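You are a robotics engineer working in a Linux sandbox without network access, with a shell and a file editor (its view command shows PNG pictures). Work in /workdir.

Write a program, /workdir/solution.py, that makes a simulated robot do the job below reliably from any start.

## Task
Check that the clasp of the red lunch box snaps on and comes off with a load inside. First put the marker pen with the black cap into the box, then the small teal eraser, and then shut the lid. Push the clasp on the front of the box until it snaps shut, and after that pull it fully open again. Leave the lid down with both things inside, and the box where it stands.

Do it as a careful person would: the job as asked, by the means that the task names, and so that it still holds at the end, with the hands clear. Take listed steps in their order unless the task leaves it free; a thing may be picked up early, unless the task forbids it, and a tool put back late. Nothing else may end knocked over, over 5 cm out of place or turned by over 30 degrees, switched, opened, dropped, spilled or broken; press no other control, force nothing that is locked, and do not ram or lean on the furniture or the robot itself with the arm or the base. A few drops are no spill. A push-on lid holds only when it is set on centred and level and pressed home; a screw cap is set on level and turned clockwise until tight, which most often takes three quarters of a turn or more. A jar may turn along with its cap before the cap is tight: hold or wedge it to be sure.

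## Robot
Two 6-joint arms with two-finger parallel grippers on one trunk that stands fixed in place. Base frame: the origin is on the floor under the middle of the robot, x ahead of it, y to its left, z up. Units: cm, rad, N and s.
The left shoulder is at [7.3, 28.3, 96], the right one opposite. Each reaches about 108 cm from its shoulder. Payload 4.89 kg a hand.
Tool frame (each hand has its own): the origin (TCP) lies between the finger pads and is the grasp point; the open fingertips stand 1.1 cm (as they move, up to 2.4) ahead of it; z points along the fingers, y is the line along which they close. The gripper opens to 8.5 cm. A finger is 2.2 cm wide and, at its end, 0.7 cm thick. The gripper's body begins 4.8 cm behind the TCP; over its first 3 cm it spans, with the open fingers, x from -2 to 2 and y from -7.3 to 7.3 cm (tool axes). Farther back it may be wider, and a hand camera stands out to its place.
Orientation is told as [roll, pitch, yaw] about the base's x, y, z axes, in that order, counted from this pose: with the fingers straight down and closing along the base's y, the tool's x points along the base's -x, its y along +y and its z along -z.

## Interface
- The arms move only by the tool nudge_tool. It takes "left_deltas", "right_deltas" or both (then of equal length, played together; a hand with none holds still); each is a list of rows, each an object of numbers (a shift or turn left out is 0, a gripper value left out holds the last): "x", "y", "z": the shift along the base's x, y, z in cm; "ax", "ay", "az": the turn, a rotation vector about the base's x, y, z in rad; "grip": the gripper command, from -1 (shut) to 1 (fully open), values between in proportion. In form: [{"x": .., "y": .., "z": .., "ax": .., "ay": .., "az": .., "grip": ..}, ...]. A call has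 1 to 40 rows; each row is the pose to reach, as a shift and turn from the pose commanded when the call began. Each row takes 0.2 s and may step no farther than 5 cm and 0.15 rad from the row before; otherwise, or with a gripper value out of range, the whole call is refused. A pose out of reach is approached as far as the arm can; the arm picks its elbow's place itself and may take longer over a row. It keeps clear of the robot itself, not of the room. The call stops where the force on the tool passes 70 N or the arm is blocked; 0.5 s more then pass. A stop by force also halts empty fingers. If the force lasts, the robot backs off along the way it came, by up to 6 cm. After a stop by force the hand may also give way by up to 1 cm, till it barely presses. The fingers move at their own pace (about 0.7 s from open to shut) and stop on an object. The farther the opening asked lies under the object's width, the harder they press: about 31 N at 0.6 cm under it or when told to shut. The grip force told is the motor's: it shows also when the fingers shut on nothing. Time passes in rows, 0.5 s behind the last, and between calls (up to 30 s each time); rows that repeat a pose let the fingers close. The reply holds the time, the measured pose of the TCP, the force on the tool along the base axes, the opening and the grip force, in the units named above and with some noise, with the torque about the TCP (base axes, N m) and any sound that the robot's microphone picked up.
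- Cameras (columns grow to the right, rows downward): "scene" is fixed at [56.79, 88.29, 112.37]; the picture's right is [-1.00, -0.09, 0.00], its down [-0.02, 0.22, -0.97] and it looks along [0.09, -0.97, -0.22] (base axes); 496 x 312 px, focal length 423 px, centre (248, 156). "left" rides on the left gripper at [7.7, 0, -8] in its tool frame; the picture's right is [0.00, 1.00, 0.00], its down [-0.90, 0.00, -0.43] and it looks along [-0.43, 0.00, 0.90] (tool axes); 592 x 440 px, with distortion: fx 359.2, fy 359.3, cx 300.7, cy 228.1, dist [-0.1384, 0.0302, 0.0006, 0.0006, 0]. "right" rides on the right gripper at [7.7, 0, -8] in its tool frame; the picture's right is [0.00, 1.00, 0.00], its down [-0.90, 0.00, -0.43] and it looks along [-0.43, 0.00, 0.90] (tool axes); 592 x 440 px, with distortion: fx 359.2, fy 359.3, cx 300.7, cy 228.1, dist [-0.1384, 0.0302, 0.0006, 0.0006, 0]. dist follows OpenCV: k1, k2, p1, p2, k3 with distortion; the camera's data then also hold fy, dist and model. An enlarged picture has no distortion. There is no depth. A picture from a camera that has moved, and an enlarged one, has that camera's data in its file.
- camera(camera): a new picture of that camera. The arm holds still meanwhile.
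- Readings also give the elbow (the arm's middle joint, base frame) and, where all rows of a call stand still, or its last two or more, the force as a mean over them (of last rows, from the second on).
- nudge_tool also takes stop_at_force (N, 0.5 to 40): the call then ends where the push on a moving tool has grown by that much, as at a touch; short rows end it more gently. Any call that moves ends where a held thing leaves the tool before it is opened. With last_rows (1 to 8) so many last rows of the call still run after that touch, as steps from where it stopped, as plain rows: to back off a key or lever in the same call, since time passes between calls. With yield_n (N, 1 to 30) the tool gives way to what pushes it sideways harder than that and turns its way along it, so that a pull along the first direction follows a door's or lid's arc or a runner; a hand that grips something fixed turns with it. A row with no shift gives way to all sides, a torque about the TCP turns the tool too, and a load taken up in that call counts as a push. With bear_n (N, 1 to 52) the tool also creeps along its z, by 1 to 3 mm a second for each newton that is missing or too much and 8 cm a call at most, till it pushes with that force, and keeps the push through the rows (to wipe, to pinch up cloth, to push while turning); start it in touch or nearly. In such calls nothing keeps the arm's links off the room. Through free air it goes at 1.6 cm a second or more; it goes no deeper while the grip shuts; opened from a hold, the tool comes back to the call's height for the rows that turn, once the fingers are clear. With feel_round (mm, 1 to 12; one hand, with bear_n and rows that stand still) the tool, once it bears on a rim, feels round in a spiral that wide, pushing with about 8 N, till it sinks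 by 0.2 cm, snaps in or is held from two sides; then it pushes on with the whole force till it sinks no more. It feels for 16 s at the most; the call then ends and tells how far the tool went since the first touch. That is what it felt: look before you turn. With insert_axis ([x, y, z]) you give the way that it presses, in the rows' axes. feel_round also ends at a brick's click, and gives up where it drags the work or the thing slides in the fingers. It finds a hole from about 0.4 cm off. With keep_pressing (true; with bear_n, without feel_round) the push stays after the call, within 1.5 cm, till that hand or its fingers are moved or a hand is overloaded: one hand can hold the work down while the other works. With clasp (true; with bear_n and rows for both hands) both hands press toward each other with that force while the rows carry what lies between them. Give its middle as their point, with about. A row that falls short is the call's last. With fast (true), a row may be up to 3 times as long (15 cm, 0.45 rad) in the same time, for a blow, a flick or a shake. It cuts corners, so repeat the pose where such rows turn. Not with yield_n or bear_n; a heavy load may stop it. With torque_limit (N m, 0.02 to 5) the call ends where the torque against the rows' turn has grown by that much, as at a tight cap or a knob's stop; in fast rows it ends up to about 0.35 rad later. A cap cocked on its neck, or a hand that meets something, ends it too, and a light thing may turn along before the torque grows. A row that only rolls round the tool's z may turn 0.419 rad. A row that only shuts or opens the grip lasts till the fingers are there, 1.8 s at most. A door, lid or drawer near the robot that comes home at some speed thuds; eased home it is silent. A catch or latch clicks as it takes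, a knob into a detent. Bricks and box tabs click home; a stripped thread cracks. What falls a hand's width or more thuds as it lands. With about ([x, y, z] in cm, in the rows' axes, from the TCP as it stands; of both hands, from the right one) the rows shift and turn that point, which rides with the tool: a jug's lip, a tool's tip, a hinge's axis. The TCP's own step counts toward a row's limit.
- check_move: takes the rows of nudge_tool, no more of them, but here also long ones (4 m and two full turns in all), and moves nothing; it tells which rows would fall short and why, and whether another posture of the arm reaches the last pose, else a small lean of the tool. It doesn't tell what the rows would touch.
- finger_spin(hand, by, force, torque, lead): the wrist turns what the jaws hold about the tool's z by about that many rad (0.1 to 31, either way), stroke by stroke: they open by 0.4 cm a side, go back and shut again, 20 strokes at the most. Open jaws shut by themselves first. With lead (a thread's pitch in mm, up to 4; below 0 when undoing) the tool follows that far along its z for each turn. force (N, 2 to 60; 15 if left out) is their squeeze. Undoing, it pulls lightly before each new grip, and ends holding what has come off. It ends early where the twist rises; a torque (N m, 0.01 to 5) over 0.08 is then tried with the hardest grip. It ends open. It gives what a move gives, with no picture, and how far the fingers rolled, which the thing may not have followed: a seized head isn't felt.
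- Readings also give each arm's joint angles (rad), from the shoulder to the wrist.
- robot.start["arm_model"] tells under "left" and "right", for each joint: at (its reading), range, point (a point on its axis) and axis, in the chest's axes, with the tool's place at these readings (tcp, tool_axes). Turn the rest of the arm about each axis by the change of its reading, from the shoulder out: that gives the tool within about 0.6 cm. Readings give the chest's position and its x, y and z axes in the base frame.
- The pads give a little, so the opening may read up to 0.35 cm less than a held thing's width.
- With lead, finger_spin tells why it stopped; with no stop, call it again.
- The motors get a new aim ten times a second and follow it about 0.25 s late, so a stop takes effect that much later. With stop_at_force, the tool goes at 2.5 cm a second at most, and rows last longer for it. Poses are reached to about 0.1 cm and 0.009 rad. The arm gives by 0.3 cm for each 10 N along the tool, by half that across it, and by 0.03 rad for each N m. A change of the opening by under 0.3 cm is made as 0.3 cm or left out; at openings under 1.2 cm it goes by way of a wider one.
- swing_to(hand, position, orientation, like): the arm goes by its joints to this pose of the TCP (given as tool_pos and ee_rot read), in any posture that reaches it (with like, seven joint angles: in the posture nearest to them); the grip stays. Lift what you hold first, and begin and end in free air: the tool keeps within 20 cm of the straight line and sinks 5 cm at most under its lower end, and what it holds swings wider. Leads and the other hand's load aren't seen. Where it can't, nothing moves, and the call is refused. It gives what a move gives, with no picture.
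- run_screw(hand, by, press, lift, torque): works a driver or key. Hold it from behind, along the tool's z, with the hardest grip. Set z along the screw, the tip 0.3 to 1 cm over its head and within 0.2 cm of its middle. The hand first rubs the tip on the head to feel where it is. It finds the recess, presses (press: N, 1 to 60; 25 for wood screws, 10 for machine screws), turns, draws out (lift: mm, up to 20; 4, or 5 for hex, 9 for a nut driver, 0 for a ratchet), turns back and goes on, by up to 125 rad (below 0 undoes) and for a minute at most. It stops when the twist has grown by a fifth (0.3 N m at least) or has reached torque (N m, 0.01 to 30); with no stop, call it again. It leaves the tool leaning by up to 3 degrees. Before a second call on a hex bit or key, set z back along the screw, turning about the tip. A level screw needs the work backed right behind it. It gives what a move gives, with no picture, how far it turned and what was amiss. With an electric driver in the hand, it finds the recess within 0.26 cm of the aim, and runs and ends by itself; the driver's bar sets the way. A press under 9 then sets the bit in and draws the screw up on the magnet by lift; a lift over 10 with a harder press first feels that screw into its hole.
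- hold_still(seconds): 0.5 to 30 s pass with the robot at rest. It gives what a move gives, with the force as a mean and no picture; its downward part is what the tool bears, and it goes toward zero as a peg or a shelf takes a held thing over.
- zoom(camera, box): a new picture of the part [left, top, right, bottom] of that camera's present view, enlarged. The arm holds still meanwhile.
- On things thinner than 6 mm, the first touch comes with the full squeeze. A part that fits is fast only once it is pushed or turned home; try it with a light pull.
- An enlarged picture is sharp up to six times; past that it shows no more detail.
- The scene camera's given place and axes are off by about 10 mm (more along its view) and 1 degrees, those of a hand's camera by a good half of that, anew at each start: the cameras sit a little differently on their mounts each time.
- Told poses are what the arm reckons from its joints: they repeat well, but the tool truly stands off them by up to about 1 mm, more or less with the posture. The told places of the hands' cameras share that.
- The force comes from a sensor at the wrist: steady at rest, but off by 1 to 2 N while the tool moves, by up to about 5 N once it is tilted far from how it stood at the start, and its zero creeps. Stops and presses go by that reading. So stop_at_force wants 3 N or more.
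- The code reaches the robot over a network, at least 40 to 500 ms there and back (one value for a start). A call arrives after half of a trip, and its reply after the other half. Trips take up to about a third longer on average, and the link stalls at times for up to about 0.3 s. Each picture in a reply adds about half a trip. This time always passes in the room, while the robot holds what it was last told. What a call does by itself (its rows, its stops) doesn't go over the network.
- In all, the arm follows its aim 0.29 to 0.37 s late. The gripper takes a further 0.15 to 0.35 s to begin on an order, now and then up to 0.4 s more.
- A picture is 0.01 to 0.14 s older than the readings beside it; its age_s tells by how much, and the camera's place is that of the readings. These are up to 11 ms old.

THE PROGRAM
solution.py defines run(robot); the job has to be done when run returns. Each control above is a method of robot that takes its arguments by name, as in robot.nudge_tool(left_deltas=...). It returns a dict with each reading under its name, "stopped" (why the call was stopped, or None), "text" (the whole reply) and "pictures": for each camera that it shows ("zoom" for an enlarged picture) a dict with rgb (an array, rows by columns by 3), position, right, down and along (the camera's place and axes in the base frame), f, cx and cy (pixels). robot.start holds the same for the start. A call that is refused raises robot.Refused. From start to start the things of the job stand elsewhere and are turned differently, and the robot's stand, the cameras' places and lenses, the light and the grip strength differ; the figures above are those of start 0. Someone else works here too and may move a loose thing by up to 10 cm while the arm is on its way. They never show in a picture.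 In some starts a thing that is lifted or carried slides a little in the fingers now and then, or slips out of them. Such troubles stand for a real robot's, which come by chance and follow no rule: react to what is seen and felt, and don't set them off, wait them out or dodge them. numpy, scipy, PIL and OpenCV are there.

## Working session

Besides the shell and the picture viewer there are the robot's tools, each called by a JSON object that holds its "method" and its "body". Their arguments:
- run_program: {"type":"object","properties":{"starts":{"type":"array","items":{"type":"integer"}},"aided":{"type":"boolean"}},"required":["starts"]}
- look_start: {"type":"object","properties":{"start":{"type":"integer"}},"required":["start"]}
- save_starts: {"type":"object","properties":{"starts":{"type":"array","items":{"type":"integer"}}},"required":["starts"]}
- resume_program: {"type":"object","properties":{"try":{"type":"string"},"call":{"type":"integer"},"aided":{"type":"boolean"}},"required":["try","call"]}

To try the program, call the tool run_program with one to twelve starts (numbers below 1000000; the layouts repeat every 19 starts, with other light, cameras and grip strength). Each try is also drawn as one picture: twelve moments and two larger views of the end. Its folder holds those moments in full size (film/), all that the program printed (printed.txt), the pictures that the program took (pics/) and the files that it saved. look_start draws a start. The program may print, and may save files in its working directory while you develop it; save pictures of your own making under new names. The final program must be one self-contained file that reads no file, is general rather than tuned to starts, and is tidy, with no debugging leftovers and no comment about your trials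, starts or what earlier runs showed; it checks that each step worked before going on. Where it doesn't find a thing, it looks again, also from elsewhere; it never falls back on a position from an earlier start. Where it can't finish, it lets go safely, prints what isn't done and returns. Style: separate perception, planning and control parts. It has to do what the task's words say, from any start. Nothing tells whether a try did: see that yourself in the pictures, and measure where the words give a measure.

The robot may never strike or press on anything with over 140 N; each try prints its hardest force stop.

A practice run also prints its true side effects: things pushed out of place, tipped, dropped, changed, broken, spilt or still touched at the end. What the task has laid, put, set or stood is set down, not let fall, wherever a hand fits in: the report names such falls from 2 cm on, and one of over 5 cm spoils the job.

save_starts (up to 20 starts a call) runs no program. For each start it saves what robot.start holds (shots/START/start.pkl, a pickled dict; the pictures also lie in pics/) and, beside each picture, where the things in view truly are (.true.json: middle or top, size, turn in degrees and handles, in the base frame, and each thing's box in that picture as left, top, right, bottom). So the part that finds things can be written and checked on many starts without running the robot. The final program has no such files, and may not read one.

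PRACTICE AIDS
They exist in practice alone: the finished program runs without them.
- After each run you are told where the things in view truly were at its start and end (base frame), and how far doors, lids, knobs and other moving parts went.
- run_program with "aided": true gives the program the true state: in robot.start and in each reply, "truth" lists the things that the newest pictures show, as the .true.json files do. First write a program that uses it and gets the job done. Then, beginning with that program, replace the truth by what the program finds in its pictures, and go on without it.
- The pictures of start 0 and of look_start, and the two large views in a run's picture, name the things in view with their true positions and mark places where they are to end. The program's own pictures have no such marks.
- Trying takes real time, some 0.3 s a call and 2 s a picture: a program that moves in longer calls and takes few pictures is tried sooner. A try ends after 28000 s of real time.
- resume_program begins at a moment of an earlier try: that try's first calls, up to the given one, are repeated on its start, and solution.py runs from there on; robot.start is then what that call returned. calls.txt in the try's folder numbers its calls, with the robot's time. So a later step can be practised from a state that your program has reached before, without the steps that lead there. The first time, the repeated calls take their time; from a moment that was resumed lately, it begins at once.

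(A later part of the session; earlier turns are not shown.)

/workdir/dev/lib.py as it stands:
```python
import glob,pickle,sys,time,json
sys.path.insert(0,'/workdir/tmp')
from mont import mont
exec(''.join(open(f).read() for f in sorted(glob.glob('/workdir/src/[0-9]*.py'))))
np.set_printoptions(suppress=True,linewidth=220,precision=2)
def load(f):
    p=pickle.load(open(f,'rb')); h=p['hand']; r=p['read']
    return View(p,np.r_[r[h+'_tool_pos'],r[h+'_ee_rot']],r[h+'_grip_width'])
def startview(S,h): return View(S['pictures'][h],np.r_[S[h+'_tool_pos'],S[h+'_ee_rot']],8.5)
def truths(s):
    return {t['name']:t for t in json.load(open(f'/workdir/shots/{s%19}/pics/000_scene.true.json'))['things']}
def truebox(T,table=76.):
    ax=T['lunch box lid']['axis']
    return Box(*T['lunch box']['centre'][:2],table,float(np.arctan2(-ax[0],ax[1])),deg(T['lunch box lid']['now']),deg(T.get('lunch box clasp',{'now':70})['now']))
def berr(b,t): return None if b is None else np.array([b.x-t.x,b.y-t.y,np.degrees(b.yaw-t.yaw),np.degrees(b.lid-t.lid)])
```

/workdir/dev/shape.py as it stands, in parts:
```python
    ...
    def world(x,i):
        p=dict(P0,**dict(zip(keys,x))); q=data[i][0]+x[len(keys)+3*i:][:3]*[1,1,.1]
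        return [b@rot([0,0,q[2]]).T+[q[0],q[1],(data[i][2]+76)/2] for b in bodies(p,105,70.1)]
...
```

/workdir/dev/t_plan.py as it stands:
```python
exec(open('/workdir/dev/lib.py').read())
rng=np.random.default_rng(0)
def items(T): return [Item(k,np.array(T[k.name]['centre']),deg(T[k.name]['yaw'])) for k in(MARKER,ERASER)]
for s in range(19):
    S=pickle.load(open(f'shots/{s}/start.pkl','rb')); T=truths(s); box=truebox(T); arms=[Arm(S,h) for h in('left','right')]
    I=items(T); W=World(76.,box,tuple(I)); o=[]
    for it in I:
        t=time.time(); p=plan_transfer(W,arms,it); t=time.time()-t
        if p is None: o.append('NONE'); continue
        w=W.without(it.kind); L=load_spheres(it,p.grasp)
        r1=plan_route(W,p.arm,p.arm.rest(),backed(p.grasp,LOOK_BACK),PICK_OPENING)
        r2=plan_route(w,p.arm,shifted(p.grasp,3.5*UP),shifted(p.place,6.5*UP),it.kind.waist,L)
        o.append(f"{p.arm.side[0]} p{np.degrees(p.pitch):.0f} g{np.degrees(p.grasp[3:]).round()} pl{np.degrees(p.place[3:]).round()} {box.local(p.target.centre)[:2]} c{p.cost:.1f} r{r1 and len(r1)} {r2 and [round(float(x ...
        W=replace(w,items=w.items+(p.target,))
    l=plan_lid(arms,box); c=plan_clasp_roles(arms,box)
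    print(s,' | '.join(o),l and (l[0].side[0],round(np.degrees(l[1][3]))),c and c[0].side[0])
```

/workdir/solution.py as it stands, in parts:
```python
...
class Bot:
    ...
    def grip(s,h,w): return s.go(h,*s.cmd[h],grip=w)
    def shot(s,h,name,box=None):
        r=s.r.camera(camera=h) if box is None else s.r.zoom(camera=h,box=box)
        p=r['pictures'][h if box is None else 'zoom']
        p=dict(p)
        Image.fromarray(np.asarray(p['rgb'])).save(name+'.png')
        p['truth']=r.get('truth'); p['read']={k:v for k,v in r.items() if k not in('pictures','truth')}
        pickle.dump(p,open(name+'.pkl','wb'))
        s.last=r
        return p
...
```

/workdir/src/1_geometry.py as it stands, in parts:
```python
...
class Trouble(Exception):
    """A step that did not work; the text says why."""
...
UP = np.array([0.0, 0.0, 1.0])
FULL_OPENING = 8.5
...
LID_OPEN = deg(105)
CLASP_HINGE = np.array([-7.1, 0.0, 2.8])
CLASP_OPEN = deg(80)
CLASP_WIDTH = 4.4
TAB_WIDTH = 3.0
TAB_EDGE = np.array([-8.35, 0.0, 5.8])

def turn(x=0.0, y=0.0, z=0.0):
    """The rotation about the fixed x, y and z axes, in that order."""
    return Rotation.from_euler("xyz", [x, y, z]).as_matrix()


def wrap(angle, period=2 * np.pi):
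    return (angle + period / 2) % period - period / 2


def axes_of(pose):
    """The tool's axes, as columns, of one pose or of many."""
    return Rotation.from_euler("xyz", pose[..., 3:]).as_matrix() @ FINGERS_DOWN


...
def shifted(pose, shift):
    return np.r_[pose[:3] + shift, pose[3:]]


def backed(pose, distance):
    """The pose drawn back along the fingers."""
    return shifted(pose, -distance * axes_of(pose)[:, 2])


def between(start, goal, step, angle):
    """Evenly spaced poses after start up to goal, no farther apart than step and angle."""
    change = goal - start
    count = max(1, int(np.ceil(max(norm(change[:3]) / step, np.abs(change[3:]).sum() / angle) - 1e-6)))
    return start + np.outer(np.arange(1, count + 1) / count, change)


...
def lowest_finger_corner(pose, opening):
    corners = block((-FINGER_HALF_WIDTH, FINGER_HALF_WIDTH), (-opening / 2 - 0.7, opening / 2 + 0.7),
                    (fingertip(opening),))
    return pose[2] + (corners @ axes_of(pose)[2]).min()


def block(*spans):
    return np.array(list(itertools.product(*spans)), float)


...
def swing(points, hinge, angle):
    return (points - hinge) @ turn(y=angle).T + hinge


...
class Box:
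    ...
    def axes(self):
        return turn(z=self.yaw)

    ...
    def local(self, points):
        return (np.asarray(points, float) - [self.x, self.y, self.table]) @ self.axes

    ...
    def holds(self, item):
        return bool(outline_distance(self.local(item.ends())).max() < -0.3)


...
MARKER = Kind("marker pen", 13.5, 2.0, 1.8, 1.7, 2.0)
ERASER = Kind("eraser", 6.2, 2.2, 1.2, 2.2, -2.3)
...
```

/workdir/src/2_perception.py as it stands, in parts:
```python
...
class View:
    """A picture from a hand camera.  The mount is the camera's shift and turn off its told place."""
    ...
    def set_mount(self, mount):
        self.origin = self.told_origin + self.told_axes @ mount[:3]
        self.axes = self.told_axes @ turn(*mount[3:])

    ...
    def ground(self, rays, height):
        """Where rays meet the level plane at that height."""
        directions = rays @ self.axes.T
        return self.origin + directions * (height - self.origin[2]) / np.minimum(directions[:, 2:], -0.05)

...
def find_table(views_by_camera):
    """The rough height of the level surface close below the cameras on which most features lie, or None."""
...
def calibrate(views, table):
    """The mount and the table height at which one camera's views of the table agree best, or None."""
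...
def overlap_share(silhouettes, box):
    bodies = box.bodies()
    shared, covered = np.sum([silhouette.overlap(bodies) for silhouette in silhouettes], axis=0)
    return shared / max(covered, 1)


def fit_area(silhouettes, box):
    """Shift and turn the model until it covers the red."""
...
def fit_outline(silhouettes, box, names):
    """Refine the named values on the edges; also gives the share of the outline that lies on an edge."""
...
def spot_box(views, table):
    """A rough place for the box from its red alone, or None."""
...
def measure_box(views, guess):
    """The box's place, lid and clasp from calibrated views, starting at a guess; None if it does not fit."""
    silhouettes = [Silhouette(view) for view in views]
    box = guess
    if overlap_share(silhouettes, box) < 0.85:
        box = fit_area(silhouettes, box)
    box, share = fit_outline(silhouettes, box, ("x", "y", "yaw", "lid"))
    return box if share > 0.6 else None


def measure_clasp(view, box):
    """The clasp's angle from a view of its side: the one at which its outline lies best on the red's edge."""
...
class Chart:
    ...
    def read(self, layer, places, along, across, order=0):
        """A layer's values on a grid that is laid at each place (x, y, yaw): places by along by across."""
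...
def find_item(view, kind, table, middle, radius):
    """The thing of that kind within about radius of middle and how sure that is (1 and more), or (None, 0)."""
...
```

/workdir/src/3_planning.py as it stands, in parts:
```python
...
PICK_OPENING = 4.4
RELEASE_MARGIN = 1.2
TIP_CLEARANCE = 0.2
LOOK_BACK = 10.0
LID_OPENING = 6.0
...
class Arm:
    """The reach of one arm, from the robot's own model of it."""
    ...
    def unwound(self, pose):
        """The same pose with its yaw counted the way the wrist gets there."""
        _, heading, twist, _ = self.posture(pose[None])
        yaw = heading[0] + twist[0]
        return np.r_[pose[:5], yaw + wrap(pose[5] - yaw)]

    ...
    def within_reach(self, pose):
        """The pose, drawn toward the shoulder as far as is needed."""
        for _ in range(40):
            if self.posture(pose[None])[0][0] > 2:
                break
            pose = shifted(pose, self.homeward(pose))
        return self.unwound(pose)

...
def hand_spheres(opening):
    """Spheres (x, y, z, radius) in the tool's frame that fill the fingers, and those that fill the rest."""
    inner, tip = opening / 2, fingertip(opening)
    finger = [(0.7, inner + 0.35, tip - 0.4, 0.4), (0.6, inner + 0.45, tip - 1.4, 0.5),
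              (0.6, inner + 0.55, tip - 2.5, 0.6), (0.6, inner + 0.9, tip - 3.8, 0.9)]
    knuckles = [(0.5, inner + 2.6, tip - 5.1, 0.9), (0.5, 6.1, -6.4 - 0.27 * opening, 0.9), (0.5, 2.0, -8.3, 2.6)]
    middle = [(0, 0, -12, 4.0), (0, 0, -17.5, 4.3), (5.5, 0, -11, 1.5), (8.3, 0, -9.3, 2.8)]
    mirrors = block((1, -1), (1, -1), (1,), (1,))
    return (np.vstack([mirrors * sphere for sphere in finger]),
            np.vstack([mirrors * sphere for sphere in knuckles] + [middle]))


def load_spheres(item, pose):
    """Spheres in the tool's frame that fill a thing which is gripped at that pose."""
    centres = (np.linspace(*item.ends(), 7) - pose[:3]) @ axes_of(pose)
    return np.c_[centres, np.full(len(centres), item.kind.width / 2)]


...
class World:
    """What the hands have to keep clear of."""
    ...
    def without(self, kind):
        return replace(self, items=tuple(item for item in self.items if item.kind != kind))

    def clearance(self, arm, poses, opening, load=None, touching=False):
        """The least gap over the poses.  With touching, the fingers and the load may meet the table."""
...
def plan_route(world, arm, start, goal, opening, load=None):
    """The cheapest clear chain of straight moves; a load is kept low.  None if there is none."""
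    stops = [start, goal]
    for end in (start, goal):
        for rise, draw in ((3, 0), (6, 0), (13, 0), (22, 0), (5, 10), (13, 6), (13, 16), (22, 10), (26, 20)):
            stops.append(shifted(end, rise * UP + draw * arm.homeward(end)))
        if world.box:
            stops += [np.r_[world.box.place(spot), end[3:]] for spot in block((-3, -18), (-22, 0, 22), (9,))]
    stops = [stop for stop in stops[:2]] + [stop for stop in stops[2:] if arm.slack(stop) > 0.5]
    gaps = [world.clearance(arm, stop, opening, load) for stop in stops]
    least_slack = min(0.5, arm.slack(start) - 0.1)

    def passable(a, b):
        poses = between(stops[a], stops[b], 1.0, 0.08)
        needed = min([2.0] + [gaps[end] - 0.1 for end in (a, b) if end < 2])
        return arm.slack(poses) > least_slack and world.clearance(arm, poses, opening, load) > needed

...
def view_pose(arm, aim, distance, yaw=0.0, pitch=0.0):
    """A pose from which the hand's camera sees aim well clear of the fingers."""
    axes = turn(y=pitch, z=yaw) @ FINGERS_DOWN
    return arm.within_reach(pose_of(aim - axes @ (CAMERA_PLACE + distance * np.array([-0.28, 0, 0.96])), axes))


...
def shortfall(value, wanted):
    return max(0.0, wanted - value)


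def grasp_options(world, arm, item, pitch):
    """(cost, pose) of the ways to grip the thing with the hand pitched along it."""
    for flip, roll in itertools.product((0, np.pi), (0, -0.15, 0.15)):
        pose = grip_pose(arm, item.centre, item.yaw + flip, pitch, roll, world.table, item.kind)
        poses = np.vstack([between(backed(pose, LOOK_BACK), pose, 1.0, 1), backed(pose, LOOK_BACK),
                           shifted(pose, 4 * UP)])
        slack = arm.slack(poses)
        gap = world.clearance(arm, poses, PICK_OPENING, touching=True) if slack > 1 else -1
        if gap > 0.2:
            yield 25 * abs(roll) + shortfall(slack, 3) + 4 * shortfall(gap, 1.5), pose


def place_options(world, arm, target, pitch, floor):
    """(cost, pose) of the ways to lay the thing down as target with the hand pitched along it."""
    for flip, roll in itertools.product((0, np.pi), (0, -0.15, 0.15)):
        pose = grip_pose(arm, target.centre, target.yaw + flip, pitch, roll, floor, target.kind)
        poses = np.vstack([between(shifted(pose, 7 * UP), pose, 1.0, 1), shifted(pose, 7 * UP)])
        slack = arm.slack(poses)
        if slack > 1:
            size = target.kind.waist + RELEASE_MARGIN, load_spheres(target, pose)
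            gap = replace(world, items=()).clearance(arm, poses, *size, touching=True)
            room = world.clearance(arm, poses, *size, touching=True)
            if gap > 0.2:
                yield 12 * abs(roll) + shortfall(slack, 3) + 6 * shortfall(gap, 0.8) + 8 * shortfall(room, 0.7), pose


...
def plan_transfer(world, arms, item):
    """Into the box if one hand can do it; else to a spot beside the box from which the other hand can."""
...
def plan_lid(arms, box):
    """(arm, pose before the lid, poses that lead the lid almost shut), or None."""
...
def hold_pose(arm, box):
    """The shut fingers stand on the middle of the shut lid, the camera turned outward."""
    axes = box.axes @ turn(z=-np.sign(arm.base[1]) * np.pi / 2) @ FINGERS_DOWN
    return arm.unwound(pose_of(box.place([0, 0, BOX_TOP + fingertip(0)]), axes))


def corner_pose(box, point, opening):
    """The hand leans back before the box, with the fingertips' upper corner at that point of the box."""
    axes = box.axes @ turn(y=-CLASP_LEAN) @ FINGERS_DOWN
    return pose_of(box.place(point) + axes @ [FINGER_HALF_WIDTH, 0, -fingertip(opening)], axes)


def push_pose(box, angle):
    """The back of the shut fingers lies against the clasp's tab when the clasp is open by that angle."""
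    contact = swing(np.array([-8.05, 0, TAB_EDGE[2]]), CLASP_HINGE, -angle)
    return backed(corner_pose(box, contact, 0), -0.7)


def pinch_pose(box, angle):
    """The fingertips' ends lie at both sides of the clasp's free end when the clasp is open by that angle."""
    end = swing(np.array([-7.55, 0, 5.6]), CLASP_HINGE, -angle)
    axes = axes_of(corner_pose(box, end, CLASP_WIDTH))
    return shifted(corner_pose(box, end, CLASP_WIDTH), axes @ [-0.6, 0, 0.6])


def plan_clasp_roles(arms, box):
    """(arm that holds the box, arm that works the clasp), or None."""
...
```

```bash
cd /workdir && python - <<'E'
f='src/3_planning.py'; s=open(f).read()
s=s.replace("knuckles = [(0.5, inner + 2.6, tip - 5.1, 0.9), (0.5, 6.1, -6.4 - 0.27 * opening, 0.9), (0.5, 2.0, -8.3, 2.6)]",
"knuckles = [(1.0, inner + 2.6, tip - 5.1, 0.6), (0.8, 6.1, -6.4 - 0.27 * opening, 0.8), (0.5, 2.0, -8.3, 2.6)]")
s=s.replace("yield 25 * abs(roll) + shortfall(slack, 3) + 4 * shortfall(gap, 1.5), pose","yield 25 * abs(roll) + stretch_cost(slack) + 4 * shortfall(gap, 1.5), pose")
s=s.replace("yield 12 * abs(roll) + shortfall(slack, 3) + 6 * shortfall(gap, 0.8) + 8 * shortfall(room, 0.7), pose","yield 12 * abs(roll) + stretch_cost(slack) + 6 * shortfall(gap, 0.6) + 8 * shortfall(room, 0.5), pose")
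s=s.replace('''def grasp_options(''','''def stretch_cost(slack):
    return shortfall(slack, 3) + 0.08 * shortfall(slack, 12)


def grasp_options(''')
s=s.replace("stops = [stop for stop in stops[:2]] + [","stops = stops[:2] + [")
open(f,'w').write(s)
f='src/2_perception.py'; s=open(f).read()
s=s.replace('''    box = guess
    if overlap_share(silhouettes, box) < 0.85:
        box = fit_area(silhouettes, box)
    box, share = fit_outline(silhouettes, box, ("x", "y", "yaw", "lid"))
    return box if share > 0.6 else None
''','''    guesses = [replace(guess, lid=lid) for lid in (LID_OPEN, 0.0)]
    if max(overlap_share(silhouettes, box) for box in guesses) < 0.85:
        guesses = [fit_area(silhouettes, box) for box in guesses]
    box = max(guesses, key=lambda box: overlap_share(silhouettes, box))
    box, share = fit_outline(silhouettes, box, ("x", "y", "yaw", "lid"))
    return replace(box, lid=float(np.clip(box.lid, 0, LID_OPEN))) if share > 0.6 else None
''')
open(f,'w').write(s)
f='src/1_geometry.py'; s=open(f).read()
s=s.replace('''TAB_EDGE = np.array([-8.35, 0.0, 5.8])''','''TAB_HEIGHT = 5.8
CLASP_FACE = -7.8''')
open(f,'w').write(s)
f='src/3_planning.py'; s=open(f).read()
s=s.replace("TAB_EDGE[2]","TAB_HEIGHT")
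open(f,'w').write(s)
E
cat > src/4_control.py <<'E'
# ======================================================================================================
# Control: moving a hand, feeling and looking
# ======================================================================================================

class Link:
    """The connection to the robot, its latest readings and the clicks heard so far."""

    def __init__(self, robot):
        self.robot, self.reading, self.clicks = robot, robot.start, 0

    def nudge(self, **arguments):
        try:
            self.reading = self.robot.nudge_tool(**arguments)
        except self.robot.Refused as refusal:
            raise Trouble(f"a move was refused ({refusal})") from refusal
        self.clicks += any("click" in line for line in self.reading["text"].splitlines() if "heard" in line)
        return self.reading

    def picture(self, camera):
        return self.robot.camera(camera=camera)["pictures"][camera]


class Hand:
    """One arm with its gripper and camera.  It keeps track of the pose that was last commanded."""
    ROW_TURN = 0.12
    CALL_TURN = 2.0
    CALL_ROWS = 40

    def __init__(self, link, side):
        self.link, self.side = link, side
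        self.arm = Arm(link.robot.start, side)
        self.mount = np.zeros(6)
        self.pose, self.opening = self.measured(), self.width
        self.pose_is_sure = True

    def measured(self):
        reading = self.link.reading
        return self.arm.unwound(np.r_[reading[self.side + "_tool_pos"], reading[self.side + "_ee_rot"]])

    @property
    def width(self):
        return float(self.link.reading[self.side + "_grip_width"])

    @property
    def force(self):
        return np.array(self.link.reading[self.side + "_wrist_force"], float)

    def view(self, picture):
        view = View(picture, self.measured(), self.width)
        view.set_mount(self.mount)
        return view

    def look(self):
        return self.view(self.link.picture(self.side))

    def row(self, pose):
        spin = Rotation.from_matrix(axes_of(pose) @ axes_of(self.pose).T).as_rotvec()
        row = dict(zip(("x", "y", "z", "ax", "ay", "az"), np.r_[pose[:3] - self.pose[:3], spin].tolist()))
        return dict(row, grip=float(np.clip(2 * self.opening / FULL_OPENING - 1, -1, 1)))

    def play(self, poses, **options):
        """Run through the poses, one a row; False if the hand was stopped or fell short."""
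        poses = list(poses)
        while poses:
            turned = np.abs(np.array(poses[:self.CALL_ROWS])[:, 3:] - self.pose[3:]).sum(axis=1)
            count = int(np.argmax(np.r_[turned, np.inf] > self.CALL_TURN))
            reading = self.link.nudge(**{self.side + "_deltas": [self.row(pose) for pose in poses[:count]]}, **options)
            self.pose, poses = poses[count - 1], poses[count:]
            if reading["stopped"] or "out of reach" in reading["text"]:
                self.pose, self.pose_is_sure = self.measured(), False
                return False
        return True

    def trace(self, goals, step, pause=0):
        """The rows along straight lines through the goals, with pause more rows at each."""
        poses = [self.pose]
        for goal in goals:
            poses += [*between(poses[-1], goal, step, self.ROW_TURN), *[goal] * pause]
        return poses[1:]

    def move(self, *goals, step=3.0):
        """Go through free air by way of the goals; False if the hand did not get there."""
        arrived = self.play(self.trace(goals, step, pause=1 if self.pose_is_sure else 2))
        if arrived and not self.pose_is_sure:
            self.pose, self.pose_is_sure = self.measured(), True
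        return arrived

    def lead(self, goals, step):
        """Follow a path without a pause, in touch with something; False if the hand was stopped."""
        return self.play(self.trace(goals, step) + [goals[-1]] * 2)

    def feel(self, goal, force=4.0, slow_for=1.5):
        """Go toward the goal, the last part slowly; True if something was touched on the way."""
        distance = norm(goal[:3] - self.pose[:3])
        nearly = goal + (self.pose - goal) * min(1.0, slow_for / max(distance, 1e-6))
        poses = np.vstack([between(self.pose, nearly, 0.5, 0.05), between(nearly, goal, 0.12, 0.05)])
        return not self.play(poses, stop_at_force=force)

    def set_opening(self, opening):
        if abs(opening - self.opening) > 0.05:
            self.opening = opening
            self.play([self.pose])

    def press_down(self, force, unloaded):
        """From a touch, bear down until the force has grown that much over the unloaded reading."""
        for _ in range(10):
            missing = force - (self.force - unloaded)[2]
            if missing < 2:
                return True
            self.lead([shifted(self.pose, -np.clip(missing / 35, 0.2, 0.7) * UP)], 0.25)
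        return False


E
cat > src/5_job.py <<'E'
# ======================================================================================================
# The job
# ======================================================================================================

HOLD_FORCE = 45.0
CLASP_FORCE_LIMIT = 50.0
LIFT = 3.0
OVER_RIM = 6.0


class Job:
    def __init__(self, robot):
        self.link = Link(robot)
        self.hands = {side: Hand(self.link, side) for side in ("left", "right")}
        self.arms = [hand.arm for hand in self.hands.values()]
        self.world = None
        self.last_seen = {}
        self.holder = self.worker = None

    # ---- getting about ---------------------------------------------------------------------------------

    def try_travel(self, hand, goal, opening=None, load=None):
        """Go to the goal by a clear route; the fingers take the opening on the way."""
        span = hand.width if opening is None else max(opening, hand.width)
        route = plan_route(self.world, hand.arm, hand.pose, hand.arm.unwound(goal), span, load)
        if route is None:
            return False
        if opening is not None:
            hand.opening = opening
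        return hand.move(*route, step=3.5 if load is None else 2.0)

    def travel(self, hand, goal, opening=None):
        if not self.try_travel(hand, goal, opening):
            raise Trouble(f"the {hand.side} hand found no way to its next place")

    def rest(self, hand):
        if norm(hand.pose - hand.arm.rest()) > 1:
            self.travel(hand, hand.arm.rest())

    def call_on(self, arm):
        """The hand of that arm, with the other one out of its way."""
        for hand in self.hands.values():
            if hand.arm is not arm:
                self.rest(hand)
        return self.hands[arm.side]

    def nearest_hand(self, point):
        return self.call_on(min(self.arms, key=lambda arm: norm(arm.base[:2] - point[:2])))

    # ---- looking ---------------------------------------------------------------------------------------

    def views_of(self, hand, aim, stances):
        """Pictures of aim, one by one, from those stances (distance, yaw, pitch) that the hand can take."""
        for stance in stances:
            pose = view_pose(hand.arm, aim, *stance)
            if (self.world.clearance(hand.arm, pose, FULL_OPENING) > 2
                    and self.try_travel(hand, pose, FULL_OPENING)):
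                yield hand.look()

    def survey(self):
        """Find the table, calibrate both hand cameras on it, and find the box and the two things."""
        views = {side: [hand.view(self.link.robot.start["pictures"][side])] for side, hand in self.hands.items()}
        table = self.survey_table(views)
        self.world = World(table, spot_box(sum(views.values(), []), table))
        heights = []
        for side in ("right", "left"):
            hand = self.call_on(self.hands[side].arm)
            aim = hand.arm.base * [1, 0.4, 0] + [68, 0, table]
            stances = [(40, 1.2, 0), (40, 0, -0.35), (40, -1.2, 0), (32, 0.6, -0.2), (32, -0.6, -0.2)]
            result = None
            for count, view in enumerate(self.views_of(hand, aim, stances), 1):
                views[side].append(view)
                result = calibrate(views[side], table) if count >= 3 else None
                if result:
                    break
            if result is None:
                raise Trouble(f"the {side} camera could not be calibrated")
            hand.mount = result[0]
            heights.append(result[1])
        table = float(np.mean(heights))
        views = views["left"] + views["right"]
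        rough = self.world.box or spot_box(views, table)
        box = rough and measure_box(views, replace(rough, table=table))
        self.world = World(table, box or rough)
        if box is None:
            self.search_box()
        for kind in (MARKER, ERASER):
            found = [find_item(view, kind, table, view.ground(UP[None], table)[0], 35) for view in views]
            self.note(kind, max(found, key=lambda sighting: sighting[1])[0])

    def survey_table(self, views):
        """The table's rough height, from pictures taken some way apart."""
        for shift in ([6, 7, 3], [6, -7, 0], [0, -8, 0]):
            for side, hand in self.hands.items():
                outward = np.array([1, np.sign(hand.arm.base[1]), 1])
                hand.move(hand.arm.within_reach(shifted(hand.pose, outward * shift)))
                views[side].append(hand.look())
            table = find_table(list(views.values()))
            if table is not None:
                return table
        raise Trouble("the table was not found")

    def sweep(self, first_aim=None):
        """Pictures from ever new places: of first_aim, then of the whole table."""
        table = self.world.table
        if first_aim is not None:
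            yield from self.views_of(self.nearest_hand(first_aim), first_aim, [(30, 0, 0), (36, 1.0, 0), (36, -1.0, 0)])
        for across, ahead in block((-0.3, -0.8, 0.1, 0.7), (64, 80)):
            aim = np.array([self.arms[0].base[0] + ahead, across * abs(self.arms[0].base[1]), table])
            yield from self.views_of(self.nearest_hand(aim), aim, [(40, 0, -0.1)])

    def search_box(self):
        known = self.world.box
        for view in self.sweep(known and known.place([3, 0, 3])):
            rough = spot_box([view], self.world.table)
            if rough and self.see_box(view, rough):
                return
        raise Trouble("the lunch box was not found")

    def see_box(self, view, guess=None):
        box = measure_box([view], guess or self.world.box)
        if box:
            self.world = replace(self.world, box=box)
        return box is not None

    def note(self, kind, item):
        """Keep where a thing lies; None if that is no longer known."""
        self.world = self.world.without(kind)
        if item:
            self.world = replace(self.world, items=self.world.items + (item,))
            self.last_seen[kind] = item.centre

    def see_item(self, view, kind, middle, radius):
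        item, _ = find_item(view, kind, self.world.table, middle, radius)
        if item:
            self.note(kind, item)
        return item

    def locate(self, kind):
        for item in self.world.items:
            if item.kind == kind:
                return item
        for view in self.sweep(self.last_seen.get(kind)):
            item = self.see_item(view, kind, view.ground(UP[None], self.world.table)[0], 35)
            if item:
                return item
        raise Trouble(f"the {kind.name} was not found")

    def inspect_box(self, hand):
        """Measure the box from above; gives the picture."""
        box = self.world.box
        stances = [(distance, box.yaw + yaw, -0.1) for distance, yaw in ((36, 0), (36, 0.7), (40, -0.7))]
        for view in self.views_of(hand, box.place([1 if box.lid > 1 else -3, 0, 2]), stances):
            if self.see_box(view):
                return view
        self.search_box()
        return None

    # ---- putting a thing in ------------------------------------------------------------------------------

    def put_in(self, kind):
        for _ in range(10):
            item = self.locate(kind)
            if self.world.box.holds(item):
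                return
            plan = plan_transfer(self.world, self.arms, item)
            if plan is None:
                raise Trouble(f"no hand can get at the {kind.name}")
            hand = self.call_on(plan.arm)
            if self.pick_up(hand, item, plan.grasp):
                self.lay_down(hand, plan, load_spheres(item, plan.grasp))
        raise Trouble(f"the {kind.name} could not be put in")

    def pick_up(self, hand, item, grasp):
        """Look again from close by, feel down to the table and grip.  False if it has to be tried anew."""
        kind = item.kind
        self.travel(hand, backed(grasp, LOOK_BACK), PICK_OPENING)
        self.note(kind, None)
        seen = self.see_item(hand.look(), kind, item.centre, 14)
        if seen is None:
            return False
        spin = wrap(seen.yaw - item.yaw, np.pi)
        if norm((seen.centre - item.centre)[:2]) > 1.5 or abs(spin) > deg(12):
            return False
        grasp = carried(grasp, item.centre, seen.centre, spin)
        self.note(kind, None)
        hand.move(backed(grasp, LOOK_BACK - 3))
        touched = hand.feel(backed(grasp, -1.1), slow_for=2.0)
        table = lowest_finger_corner(hand.measured(), hand.width)
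        if touched and abs(table - self.world.table) < 0.6:
            self.world = replace(self.world, table=table, box=replace(self.world.box, table=table))
            hand.move(shifted(grasp, (table + TIP_CLEARANCE - lowest_finger_corner(grasp, kind.waist)) * UP), step=0.3)
            hand.set_opening(0)
            if self.grips(hand, kind) and hand.move(shifted(hand.pose, LIFT * UP), step=1.0) and self.grips(hand, kind):
                return True
            hand.set_opening(PICK_OPENING)
        hand.move(backed(hand.pose, 5), step=1.5)
        return False

    @staticmethod
    def grips(hand, kind):
        return hand.opening == 0 and kind.waist - 0.7 < hand.width < kind.width + 0.6

    def lay_down(self, hand, plan, load):
        """Carry the thing low to its place, lower it until it touches, let go and look at it."""
        kind, place, box = plan.target.kind, plan.place, self.world.box
        if self.try_travel(hand, shifted(place, OVER_RIM * UP), load=load) and self.grips(hand, kind):
            if box.holds(plan.target) and self.see_box(hand.look()):
                now = self.world.box
                place = carried(place, box.place([0, 0, 0]), now.place([0, 0, 0]), now.yaw - box.yaw)
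                hand.move(shifted(place, OVER_RIM * UP))
            hand.feel(shifted(place, -0.7 * UP))
        elif self.grips(hand, kind):
            raise Trouble(f"the {kind.name} could not be carried to the box")
        self.let_go(hand, kind)
        self.travel(hand, backed(shifted(hand.pose, -OVER_RIM * UP), LOOK_BACK + 1), PICK_OPENING)
        self.see_item(hand.look(), kind, self.last_seen[kind], 14)

    def let_go(self, hand, kind):
        self.last_seen[kind] = hand.pose[:3]
        hand.set_opening(kind.waist + RELEASE_MARGIN)
        hand.move(shifted(hand.pose, OVER_RIM * UP), step=1.2)

    # ---- the lid -----------------------------------------------------------------------------------------

    def check_load(self):
        """See the box from above with both things in it; whatever is missing is fetched."""
        for _ in range(3):
            view = self.inspect_box(self.nearest_hand(self.world.box.place([0, 0, 0])))
            middle = self.world.box.place([0, 0, 0])
            missing = []
            for kind in (MARKER, ERASER):
                self.note(kind, None)
                if view:
                    self.see_item(view, kind, middle, 14)
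                if not self.world.box.holds(self.locate(kind)):
                    missing.append(kind)
            if not missing:
                return
            for kind in missing:
                self.put_in(kind)
        raise Trouble("the two things do not stay in the box")

    def shut_lid(self):
        self.check_load()
        for _ in range(3):
            box = self.world.box
            plan = plan_lid(self.arms, box)
            if plan is None:
                raise Trouble("no hand can reach the lid")
            arm, before, poses = plan
            hand = self.call_on(arm)
            self.travel(hand, before, LID_OPENING)
            hand.move(poses[0], step=1.5)
            hand.lead(poses[1:], 1.0)
            hand.lead([shifted(hand.pose, box.axes @ [-2, 0, 0.3])], 0.3)
            hand.move(shifted(hand.pose, box.axes @ [-3, 0, 8]))
            self.choose_roles()
            self.inspect_box(self.call_on(self.worker.arm))
            if self.world.box.lid < deg(5):
                return
        raise Trouble("the lid did not shut")

    # ---- the clasp ---------------------------------------------------------------------------------------

    def choose_roles(self):
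        roles = plan_clasp_roles(self.arms, self.world.box)
        if roles is None:
            raise Trouble("the hands cannot both reach the box")
        self.holder, self.worker = (self.hands[arm.side] for arm in roles)

    def stand_off(self):
        """Where the working hand waits before the clasp."""
        box = self.world.box
        return shifted(push_pose(box, deg(70)), box.axes @ [-5, 0, 4])

    def hold_box(self):
        """Bring the working hand before the clasp, and bear down on the lid with the other."""
        hand, pose = self.holder, hold_pose(self.holder.arm, self.world.box)
        self.travel(self.worker, self.stand_off(), 0)
        self.travel(hand, shifted(pose, 3 * UP), 0)
        unloaded = hand.force
        if not (hand.feel(shifted(pose, -1.0 * UP), slow_for=1.8) and hand.press_down(HOLD_FORCE, unloaded)):
            raise Trouble("the box could not be held")

    def release_box(self):
        self.holder.lead([shifted(self.holder.pose, 3 * UP)], 0.3)
        self.holder.move(shifted(self.holder.pose, 4 * UP))

    def snap_clasp(self):
        self.hold_box()
        box, hand = self.world.box, self.worker
        inward = box.axes[:, 0]
        arc = [push_pose(box, angle) for angle in deg([70, 60, 50, 40, 30, 22, 14])]
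        hand.move(shifted(arc[0], -1.5 * inward), step=1.5)
        unloaded, clicks = hand.force, self.link.clicks
        hand.lead(arc, 0.4)
        for _ in range(22):
            if self.link.clicks > clicks or (unloaded - hand.force) @ inward > CLASP_FORCE_LIMIT:
                break
            hand.lead([shifted(hand.pose, 0.2 * inward)], 0.2)
        hand.move(shifted(arc[-1], -1.5 * inward), step=0.4)
        if self.link.clicks == clicks:
            raise Trouble("the clasp did not snap")

    def feel_clasp(self):
        """Touch the shut clasp's face, since the box creeps under the push."""
        box, hand = self.world.box, self.worker
        hand.set_opening(0)
        hand.move(corner_pose(box, [CLASP_FACE - 1.6, 0, 4.3], 0), step=0.8)
        if not hand.feel(corner_pose(box, [CLASP_FACE + 1.8, 0, 4.3], 0), slow_for=3.4):
            raise Trouble("the clasp was not felt")
        creep = (hand.measured() - corner_pose(box, [CLASP_FACE, 0, 4.3], 0))[:3] @ box.axes[:, 0]
        x, y, _ = box.place([creep, 0, 0])
        self.world = replace(self.world, box=replace(box, x=x, y=y, clasp=0.0))
        hand.move(corner_pose(self.world.box, [CLASP_FACE - 1.8, 0, TAB_HEIGHT], 0), step=0.6)

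    def pull_off(self):
        """Pinch the clasp's tab and pull until the catch gives; False if the fingers slid off."""
        self.feel_clasp()
        box, hand = self.world.box, self.worker
        outward = box.axes @ [-0.93, 0, -0.37]
        hand.set_opening(TAB_WIDTH + 1.0)
        hand.move(corner_pose(box, [CLASP_FACE - 0.12, 0, TAB_HEIGHT], TAB_WIDTH), step=0.5)
        unloaded, start, peak = hand.force, hand.pose, 0.0
        hand.set_opening(0)
        for _ in range(20):
            pull, way = (unloaded - hand.force) @ outward, (hand.measured() - start)[:3] @ outward
            peak = max(peak, pull)
            if abs(hand.width - TAB_WIDTH) > 0.6 or pull > CLASP_FORCE_LIMIT:
                break
            if way > 0.9 and pull < max(4.0, 0.5 * peak):
                return True
            hand.lead([shifted(hand.pose, 0.2 * outward)], 0.2)
        hand.set_opening(TAB_WIDTH + 1.0)
        hand.move(shifted(start, box.axes @ [-2, 0, 0]), step=0.6)
        return False

    def swing_open(self, angle):
        """Pinch the sides of the loose clasp at that angle and lead it to its stop."""
        box, hand = self.world.box, self.worker
        hand.set_opening(CLASP_WIDTH + 1.4)
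        hand.move(pinch_pose(box, angle), step=0.6)
        hand.set_opening(0)
        if abs(hand.width - CLASP_WIDTH) < 0.7:
            hand.lead([pinch_pose(box, a) for a in np.linspace(angle, CLASP_OPEN + deg(6), 8)], 0.25)
        hand.set_opening(CLASP_WIDTH + 1.4)
        hand.move(backed(hand.pose, 5), step=1.0)

    def inspect_clasp(self):
        """The clasp's angle, seen from the side by the hand that held the box."""
        box, hand = self.world.box, self.holder
        self.rest(self.worker)
        side = -np.sign(hand.arm.base[1]) * np.pi / 2
        stances = [(24, box.yaw + side, -0.4), (24, box.yaw + 0.7 * side, -0.4), (30, box.yaw + side, -0.2)]
        for view in self.views_of(hand, box.place(CLASP_HINGE), stances):
            angle = self.see_box(view) and measure_clasp(view, self.world.box)
            if angle:
                self.world = replace(self.world, box=replace(self.world.box, clasp=angle))
                return angle
        raise Trouble("the clasp could not be seen")

    def open_clasp(self):
        if not any(self.pull_off() for _ in range(3)):
            raise Trouble("the clasp did not come off")
        box, hand = self.world.box, self.worker
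        shut = corner_pose(box, [CLASP_FACE, 0, TAB_HEIGHT], TAB_WIDTH)
        angle = max(norm((hand.measured() - shut)[:3]) / 3.1, deg(30))
        hand.lead([corner_pose(box, swing(np.array([CLASP_FACE - 0.12, 0, TAB_HEIGHT]), CLASP_HINGE, -angle),
                               TAB_WIDTH)], 0.25)
        for _ in range(3):
            self.swing_open(angle)
            self.release_box()
            angle = self.inspect_clasp()
            if angle > CLASP_OPEN - deg(6):
                break
            self.rest(self.holder)
            self.hold_box()
        else:
            raise Trouble("the clasp is not fully open")
        if self.world.box.lid > deg(5):
            raise Trouble("the lid has not stayed down")

    # ---- the end -----------------------------------------------------------------------------------------

    def clear_hands(self):
        for hand in self.hands.values():
            self.try_travel(hand, hand.arm.rest(), FULL_OPENING)


def run(robot):
    job = Job(robot)
    steps = [("find the box and the things", job.survey),
             ("put the marker pen in", lambda: job.put_in(MARKER)),
             ("put the eraser in", lambda: job.put_in(ERASER)),
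             ("shut the lid", job.shut_lid),
             ("snap the clasp shut", job.snap_clasp),
             ("pull the clasp fully open", job.open_clasp)]
    for index, (_, step) in enumerate(steps):
        try:
            step()
        except Trouble as trouble:
            print(f"Stopped: {trouble}. Not done: {'; '.join(name for name, _ in steps[index:])}.")
            break
    else:
        print("Done: both things are in the box, the lid is down, and the clasp snapped shut and is open again.")
    job.clear_hands()
E
python - <<'E'
f='/workdir/src/1_geometry.py'; s=open(f).read()
s=s.replace('''def between(start''','''def carried(pose, old, new, spin):
    """The pose moved along with a thing that went from old to new and turned by spin."""
    return np.r_[new + turn(z=spin) @ (pose[:3] - old), pose[3:5], pose[5] + spin]


def between(start''')
open(f,'w').write(s)
E
cat > dev/hooks.py <<'E'


# ---------------- development hooks ----------------
import pickle as _pk, time as _tm, traceback as _tb, sys as _sys
np.set_printoptions(suppress=True,linewidth=220,precision=2)
_LOG=[None]; _TR={}; _N=[0]
def _log(*a):
    if _LOG[0] is None: _LOG[0]=open('log.txt','w')
    print(*a,file=_LOG[0],flush=True)
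def _state(r):
    s=''
    for t in r.get('truth') or []:
        n=t['name']
        if n in('lunch box','marker pen','eraser'): v=(t['centre'],t['yaw'],t.get('tilt'))
        elif n in('lunch box lid','lunch box clasp'): v=t['now']
        else: continue
        if n not in _TR or _TR[n][0]!=v: s+=f' {n[10:] or n[:3]}={v}'
        _TR[n]=(v,t)
    return s
def _who():
    f=_sys._getframe(); o=[]
    while f:
        if isinstance(f.f_locals.get('self'),(Job,Hand)) and f.f_code.co_name not in('play','w','try_travel'): o.append(f.f_code.co_name)
        f=f.f_back
    return '<'.join(o[:3])
class _Proxy:
    def __init__(s,r): s._r=r; s.start=r.start; s.Refused=r.Refused; _log('start',_state(r.start)); _pk.dump(r.start,open('start.pkl','wb'))
    def nudge_tool(s,**k):
        r=s._r.nudge_tool(**k); _N[0]+=1; h='left' if 'left_deltas' in k else 'right'; o='right' if h=='left' else 'left'
        ex=[l[:200] for l in r['text'].split('\n') if not l.startswith(('left_','right_','time_s','chest','left joints','right joints')) and l.strip()]
        F=r[o+'_wrist_force']
        _log(_N[0],f"t{r['time_s']:.0f}",_who(),h[0],len(k[h+'_deltas']),r[h+'_tool_pos'],'F',r[h+'_wrist_force'],'w',r[h+'_grip_width'],*(['g',r[h+'_grasp_force']] if r[h+'_grasp_force']>1 else []),*(['oF',F] if norm(F)>8 else []),_state(r),*[e for e in ex if e not in('done',)])
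        return r
    def camera(s,**k):
        r=s._r.camera(**k); _N[0]+=1; _log(_N[0],'camera',k['camera'],_state(r)); return r
_view=Hand.view
def _v(self,picture):
    v=_view(self,picture); v.tag=f'v{_N[0]:03d}{self.side[0]}'
    _pk.dump(dict(picture=picture,pose=v.pose,opening=v.opening,mount=self.mount,side=self.side,who=_who(),truth={k:x[1] for k,x in _TR.items()}),open(v.tag+'.pkl','wb'))
    return v
Hand.view=_v
def _berr(b):
    if b is None: return None
    o=np.array([b.x,b.y,np.degrees(b.yaw),np.degrees(b.lid)])
    if 'lunch box lid' not in _TR: return o
    ax=_TR['lunch box lid'][1]['axis']
    return 'err',o-[*_TR['lunch box'][1]['centre'][:2],np.degrees(np.arctan2(-ax[0],ax[1])),_TR['lunch box lid'][0]]
def _ierr(it):
    if it is None: return None
    if it.kind.name not in _TR: return it.centre,round(np.degrees(it.yaw))
    t=_TR[it.kind.name][1]
    return 'err',it.centre-t['centre'],round(float(np.degrees(wrap(it.yaw-deg(t['yaw'])))),1)
def _wrap(name,show):
    f=globals()[name]
    def w(*a,**k):
        t=_tm.time(); r=f(*a,**k); m=show(a,r)
        if m is not None: _log('   *',name,m,f'{_tm.time()-t:.1f}s')
        return r
    globals()[name]=w
_wrap('find_table',lambda a,r:(r,))
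_wrap('calibrate',lambda a,r:(r,))
_wrap('spot_box',lambda a,r:(_berr(r),))
_wrap('measure_box',lambda a,r:(a[0][-1].tag,_berr(r)))
_wrap('measure_clasp',lambda a,r:(a[0].tag,r and round(np.degrees(r),1),_TR.get('lunch box clasp',[None])[0]))
_wrap('find_item',lambda a,r:None if r[0] is None and a[4]>30 else (a[0].tag,a[1].name,_ierr(r[0]),round(r[1],2)))
_wrap('plan_transfer',lambda a,r:(r and (r.arm.side,np.degrees(r.grasp[3:]).round(),np.degrees(r.place[3:]).round(),a[0].box.local(r.target.centre),round(r.cost,1)),))
_wrap('plan_route',lambda a,r:None if r else ('NO ROUTE',a[2],a[3]))
_run=run
def run(robot):
    try: _run(_Proxy(robot))
    except Exception:
        _log(_tb.format_exc()); print(_tb.format_exc()[-600:])
E
cat > build.sh <<'E'
#!/bin/sh
cd /workdir
cat src/[0-9]*.py > solution.py
if [ "$1" != final ]; then cat dev/hooks.py >> solution.py; [ -n "$1" ] && cat "$1" >> solution.py; fi
python -c "import ast;ast.parse(open('solution.py').read())" && wc -l solution.py
E
chmod +x build.sh; ./build.sh; python dev/t_plan.py | cut -c1-230
```

```text
1490 solution.py
0 r p-21 g[  0. -21.  56.] pl[ -0. -21.  80.] [2. 0.] c2.8 r1 [15, 10] 0.3s | l p0 g[   0.    0. -190.] pl[   0.    0. -100.] [-2.3  0. ] c0.8 r1 [12, 9] 0.0s ('l', 0) l
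1 r p12 g[   0.   12. -109.] pl[  0.  12. -99.] [ 2.   -1.15] c2.4 r1 [15, 10] 0.4s | r p-12 g[  0. -12.  64.] pl[  0. -12.  81.] [-2.3 -0. ] c1.7 r1 [13, 10] 0.2s ('l', 0) l
2 l p-12 g[  0. -12. -22.] pl[ -0. -12. -85.] [2. 0.] c1.8 r1 [9, 10] 0.2s | l p0 g[  0.   0. -24.] pl[  0.   0. -85.] [-2.3 -0. ] c0.5 r1 [12, 9] 0.0s ('l', 0) l
3 r p-12 g[ -0. -12. -56.] pl[  0. -12.  86.] [2. 0.] c2.5 r1 [15, 10] 0.5s | r p0 g[  0.   0. -78.] pl[  0.   0. -94.] [-2.3 -0. ] c0.7 r1 [12, 9] 0.1s ('l', 20) l
4 r p0 g[0. 0. 8.] pl[ 0.  0. 90.] [2. 0.] c1.0 r1 [9, 9] 0.5s | r p0 g[ 0.  0. 91.] pl[ 0.  0. 90.] [-2.3  0. ] c0.4 r1 [12, 9] 0.1s ('l', 0) l
5 l p0 g[   0.    0. -162.] pl[  0.   0. -84.] [2. 0.] c1.0 r1 [9, 9] 0.1s | r p0 g[ 0.  0. 33.] pl[ 0.  0. 96.] [-2.3  0. ] c1.0 r1 [12, 9] 0.3s ('l', 0) l
6 r p0 g[  0.   0. -18.] pl[  0.   0. -90.] [2. 0.] c1.0 r1 [9, 9] 0.3s | l p0 g[   0.    0. -108.] pl[  0.   0. -90.] [-2.3  0. ] c0.1 r1 [12, 9] 0.0s ('l', 0) l
7 r p-21 g[ -0. -21.  98.] pl[ -0. -21.  84.] [2. 0.] c3.0 r1 [15, 10] 0.5s | l p0 g[   0.    0. -169.] pl[  0.   0. -96.] [-2.3 -0. ] c0.7 r1 [12, 9] 0.0s ('l', 10) l
8 l p-12 g[  0. -12. -13.] pl[ -0. -12. -84.] [ 2. -0.] c2.0 r1 [9, 10] 0.3s | l p0 g[-9.  0. 73.] pl[ 0.  0. 96.] [-2.3  0. ] c4.5 r1 [11, 9] 0.2s ('l', 0) l
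9 l p0 g[  0.   0. -69.] pl[  0.   0. -81.] [2. 0.] c0.7 r1 [9, 9] 0.0s | l p0 g[ 0.  0. 98.] pl[ 0.  0. 99.] [-2.3  0. ] c0.5 r1 [11, 9] 0.0s ('l', 0) l
10 l p-12 g[  0. -12. -91.] pl[  0. -12. -82.] [ 2. -0.] c1.8 r1 [11, 10] 0.1s | l p0 g[  0.   0. -65.] pl[  0.   0. -82.] [-2.3 -0. ] c0.2 r1 [12, 9] 0.0s ('l', 0) l
11 r p-12 g[  0. -12.  84.] pl[  0. -12.  90.] [2. 0.] c1.7 r1 [15, 10] 0.2s | l p0 g[ 0.  0. 70.] pl[ 0.  0. 90.] [-2.3  0. ] c0.1 r1 [12, 9] 0.0s ('l', 0) l
12 l p12 g[  0.  12. 140.] pl[-0. 12. 89.] [2. 0.] c1.7 r1 [9, 10] 0.2s | l p12 g[  0.  12. 137.] pl[-0. 12. 89.] [-2.3 -0. ] c1.8 r1 [11, 10] 0.0s ('l', 10) l
13 r p0 g[ 0.  0. 90.] pl[-9.  0. 91.] [2. 0.] c3.9 r1 [9, 10] 0.4s | r p0 g[ 0.  0. 89.] pl[ 0.  0. 91.] [-2.3  0. ] c0.7 r1 [12, 9] 0.3s ('l', 10) l
14 r p12 g[  0.  12. -90.] pl[   0.   12. -102.] [2. 0.] c1.7 r1 [15, 10] 0.2s | r p0 g[  0.   0. -57.] pl[   0.    0. -102.] [-2.3 -2.4] c1.6 r1 [12, 9] 0.1s ('l', 0) l
15 l p0 g[   0.    0. -178.] pl[  0.   0. -88.] [ 2. -0.] c1.0 r1 [9, 9] 0.2s | r p12 g[   0.   12. -113.] pl[  0.  12. -88.] [-2.3  0. ] c1.8 r1 [11, 10] 0.1s ('l', 0) l
16 r p-21 g[  0. -21.  88.] pl[  0. -21.  78.] [ 2.   -1.15] c3.3 r1 [15, 10] 0.4s | l p0 g[   0.    0. -167.] pl[   0.    0. -102.] [-2.3  0. ] c0.9 r1 [12, 9] 0.0s ('l', 0) l
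17 r p0 g[   0.    0. -150.] pl[  0.   0. -77.] [2. 0.] c0.5 r1 [9, 9] 0.3s | r p0 g[   0.    0. -132.] pl[  0.   0. -77.] [-2.3 -0. ] c0.3 r1 [12, 9] 0.1s ('l', 0) l
18 r p-12 g[ -0. -12.  -4.] pl[ -0. -12.  87.] [2. 0.] c2.1 r1 [9, 10] 0.4s | r p34 g[ -10.   34. -125.] pl[-10.  34. -99.] [-2.3 -0. ] c13.3 r1 [9, 13, 10] 0.2s ('l', 0) l
```

{"method": "run_program", "body": {"starts": [4,2], "aided": true}}

```text
start 4: the program ran to its end; ended at 357 s after 162 calls; force stops 0; side effects: none; picture: runs/009_start4/film.png
truly, at the start (base frame, cm): marker pen middle [78.4, -22.1, 76.9], turned 8.0 degrees; lunch box middle [70.0, 15.0, 78.1], turned -90.0 degrees; eraser middle [66.6, -26.2, 76.6], turned 91.0 degrees; lunch box lid middle [81.2, 15.0, 87.0], turned to 105.0 degrees (shut 0.0, open 105.0); lunch box clasp middle [61.3, 15.0, 78.8], turned to 70.1 degrees (shut 0.0, open 80.0)
truly, at the end (base frame, cm): lunch box middle [67.1, 15.0, 78.1], turned -89.0 degrees; lunch box lid middle [66.8, 15.0, 82.7], turned to -0.0 degrees (shut 0.0, open 105.0); lunch box clasp middle [58.4, 14.9, 78.7], turned to 72.6 degrees (shut 0.0, open 80.0)
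truly, parts that move: lunch box lid turns from 0 (shut) to 105 (open) degrees: 105 at the start, -0 to 105 on the way, -0 at the end; lunch box clasp turns from 0 (shut) to 80 (open) degrees: 70.1 at the start, -0 to 72.6 on the way, 72.6 at the end; near front hook tab turns from 90 (shut) to 0 (open) degrees: 20 at the start, 20 to 36 on the way, 36 at the end; near end wall turns from 90 (shut) to 0 (open) degrees: 38 at the start, 38 to 38 on the way, 38 at the end; near lid corner tab turns from 90 (shut) to 0 (open) degrees: 41.9 at the start, 0 to 41.9 on the way, 41.9 at the end; near lid side flap turns from 90 (shut) to 0 (open) degrees: 31.9 at the start, 31.9 to 31.9 on the way, 31.9 at the end; near back hook tab turns from 90 (shut) to 0 (open) degrees: 62 at the start, 62 to 62 on the way, 62 at the end; tuck flap turns from 90 (shut) to 0 (open) degrees: 0 at the start, 0 to 34 on the way, 0 at the end
Done: both things are in the box, the lid is down, and the clasp snapped shut and is open again.

start 2: the program ran to its end; ended at 331 s after 142 calls; force stops 0; side effects: none; picture: runs/009_start2/film.png
truly, at the start (base frame, cm): marker pen middle [79.9, -10.8, 76.9], turned 158.0 degrees; lunch box middle [75.9, 33.1, 78.1], turned -86.0 degrees; eraser middle [68.2, -9.2, 76.6], turned -24.0 degrees; lunch box lid middle [87.0, 34.0, 87.0], turned to 105.0 degrees (shut 0.0, open 105.0); lunch box clasp middle [67.2, 32.4, 78.8], turned to 70.1 degrees (shut 0.0, open 80.0)
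truly, at the end (base frame, cm): lunch box middle [73.4, 33.1, 78.1], turned -86.0 degrees; lunch box lid middle [73.1, 33.1, 82.7], turned to -0.0 degrees (shut 0.0, open 105.0); lunch box clasp middle [64.7, 32.5, 78.8], turned to 68.9 degrees (shut 0.0, open 80.0)
truly, parts that move: lunch box lid turns from 0 (shut) to 105 (open) degrees: 105 at the start, -0 to 105 on the way, -0 at the end; lunch box clasp turns from 0 (shut) to 80 (open) degrees: 70.1 at the start, -0 to 70.4 on the way, 68.9 at the end; near lid corner tab turns from 90 (shut) to 0 (open) degrees: 41.9 at the start, 41.9 to 41.9 on the way, 41.9 at the end; near lid side flap turns from 90 (shut) to 0 (open) degrees: 31.9 at the start, 31.9 to 31.9 on the way, 31.9 at the end; near front hook tab turns from 90 (shut) to 0 (open) degrees: 20 at the start, -0 to 20 on the way, -0 at the end; near end wall turns from 90 (shut) to 0 (open) degrees: 38 at the start, 38 to 38 on the way, 38 at the end; near back hook tab turns from 90 (shut) to 0 (open) degrees: 62 at the start, 62 to 62 on the way, 62 at the end; front wall turns from 90 (shut) to 0 (open) degrees: 52 at the start, -0.1 to 52 on the way, -0.1 at the end
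Stopped: the clasp could not be seen. Not done: pull the clasp fully open.
```

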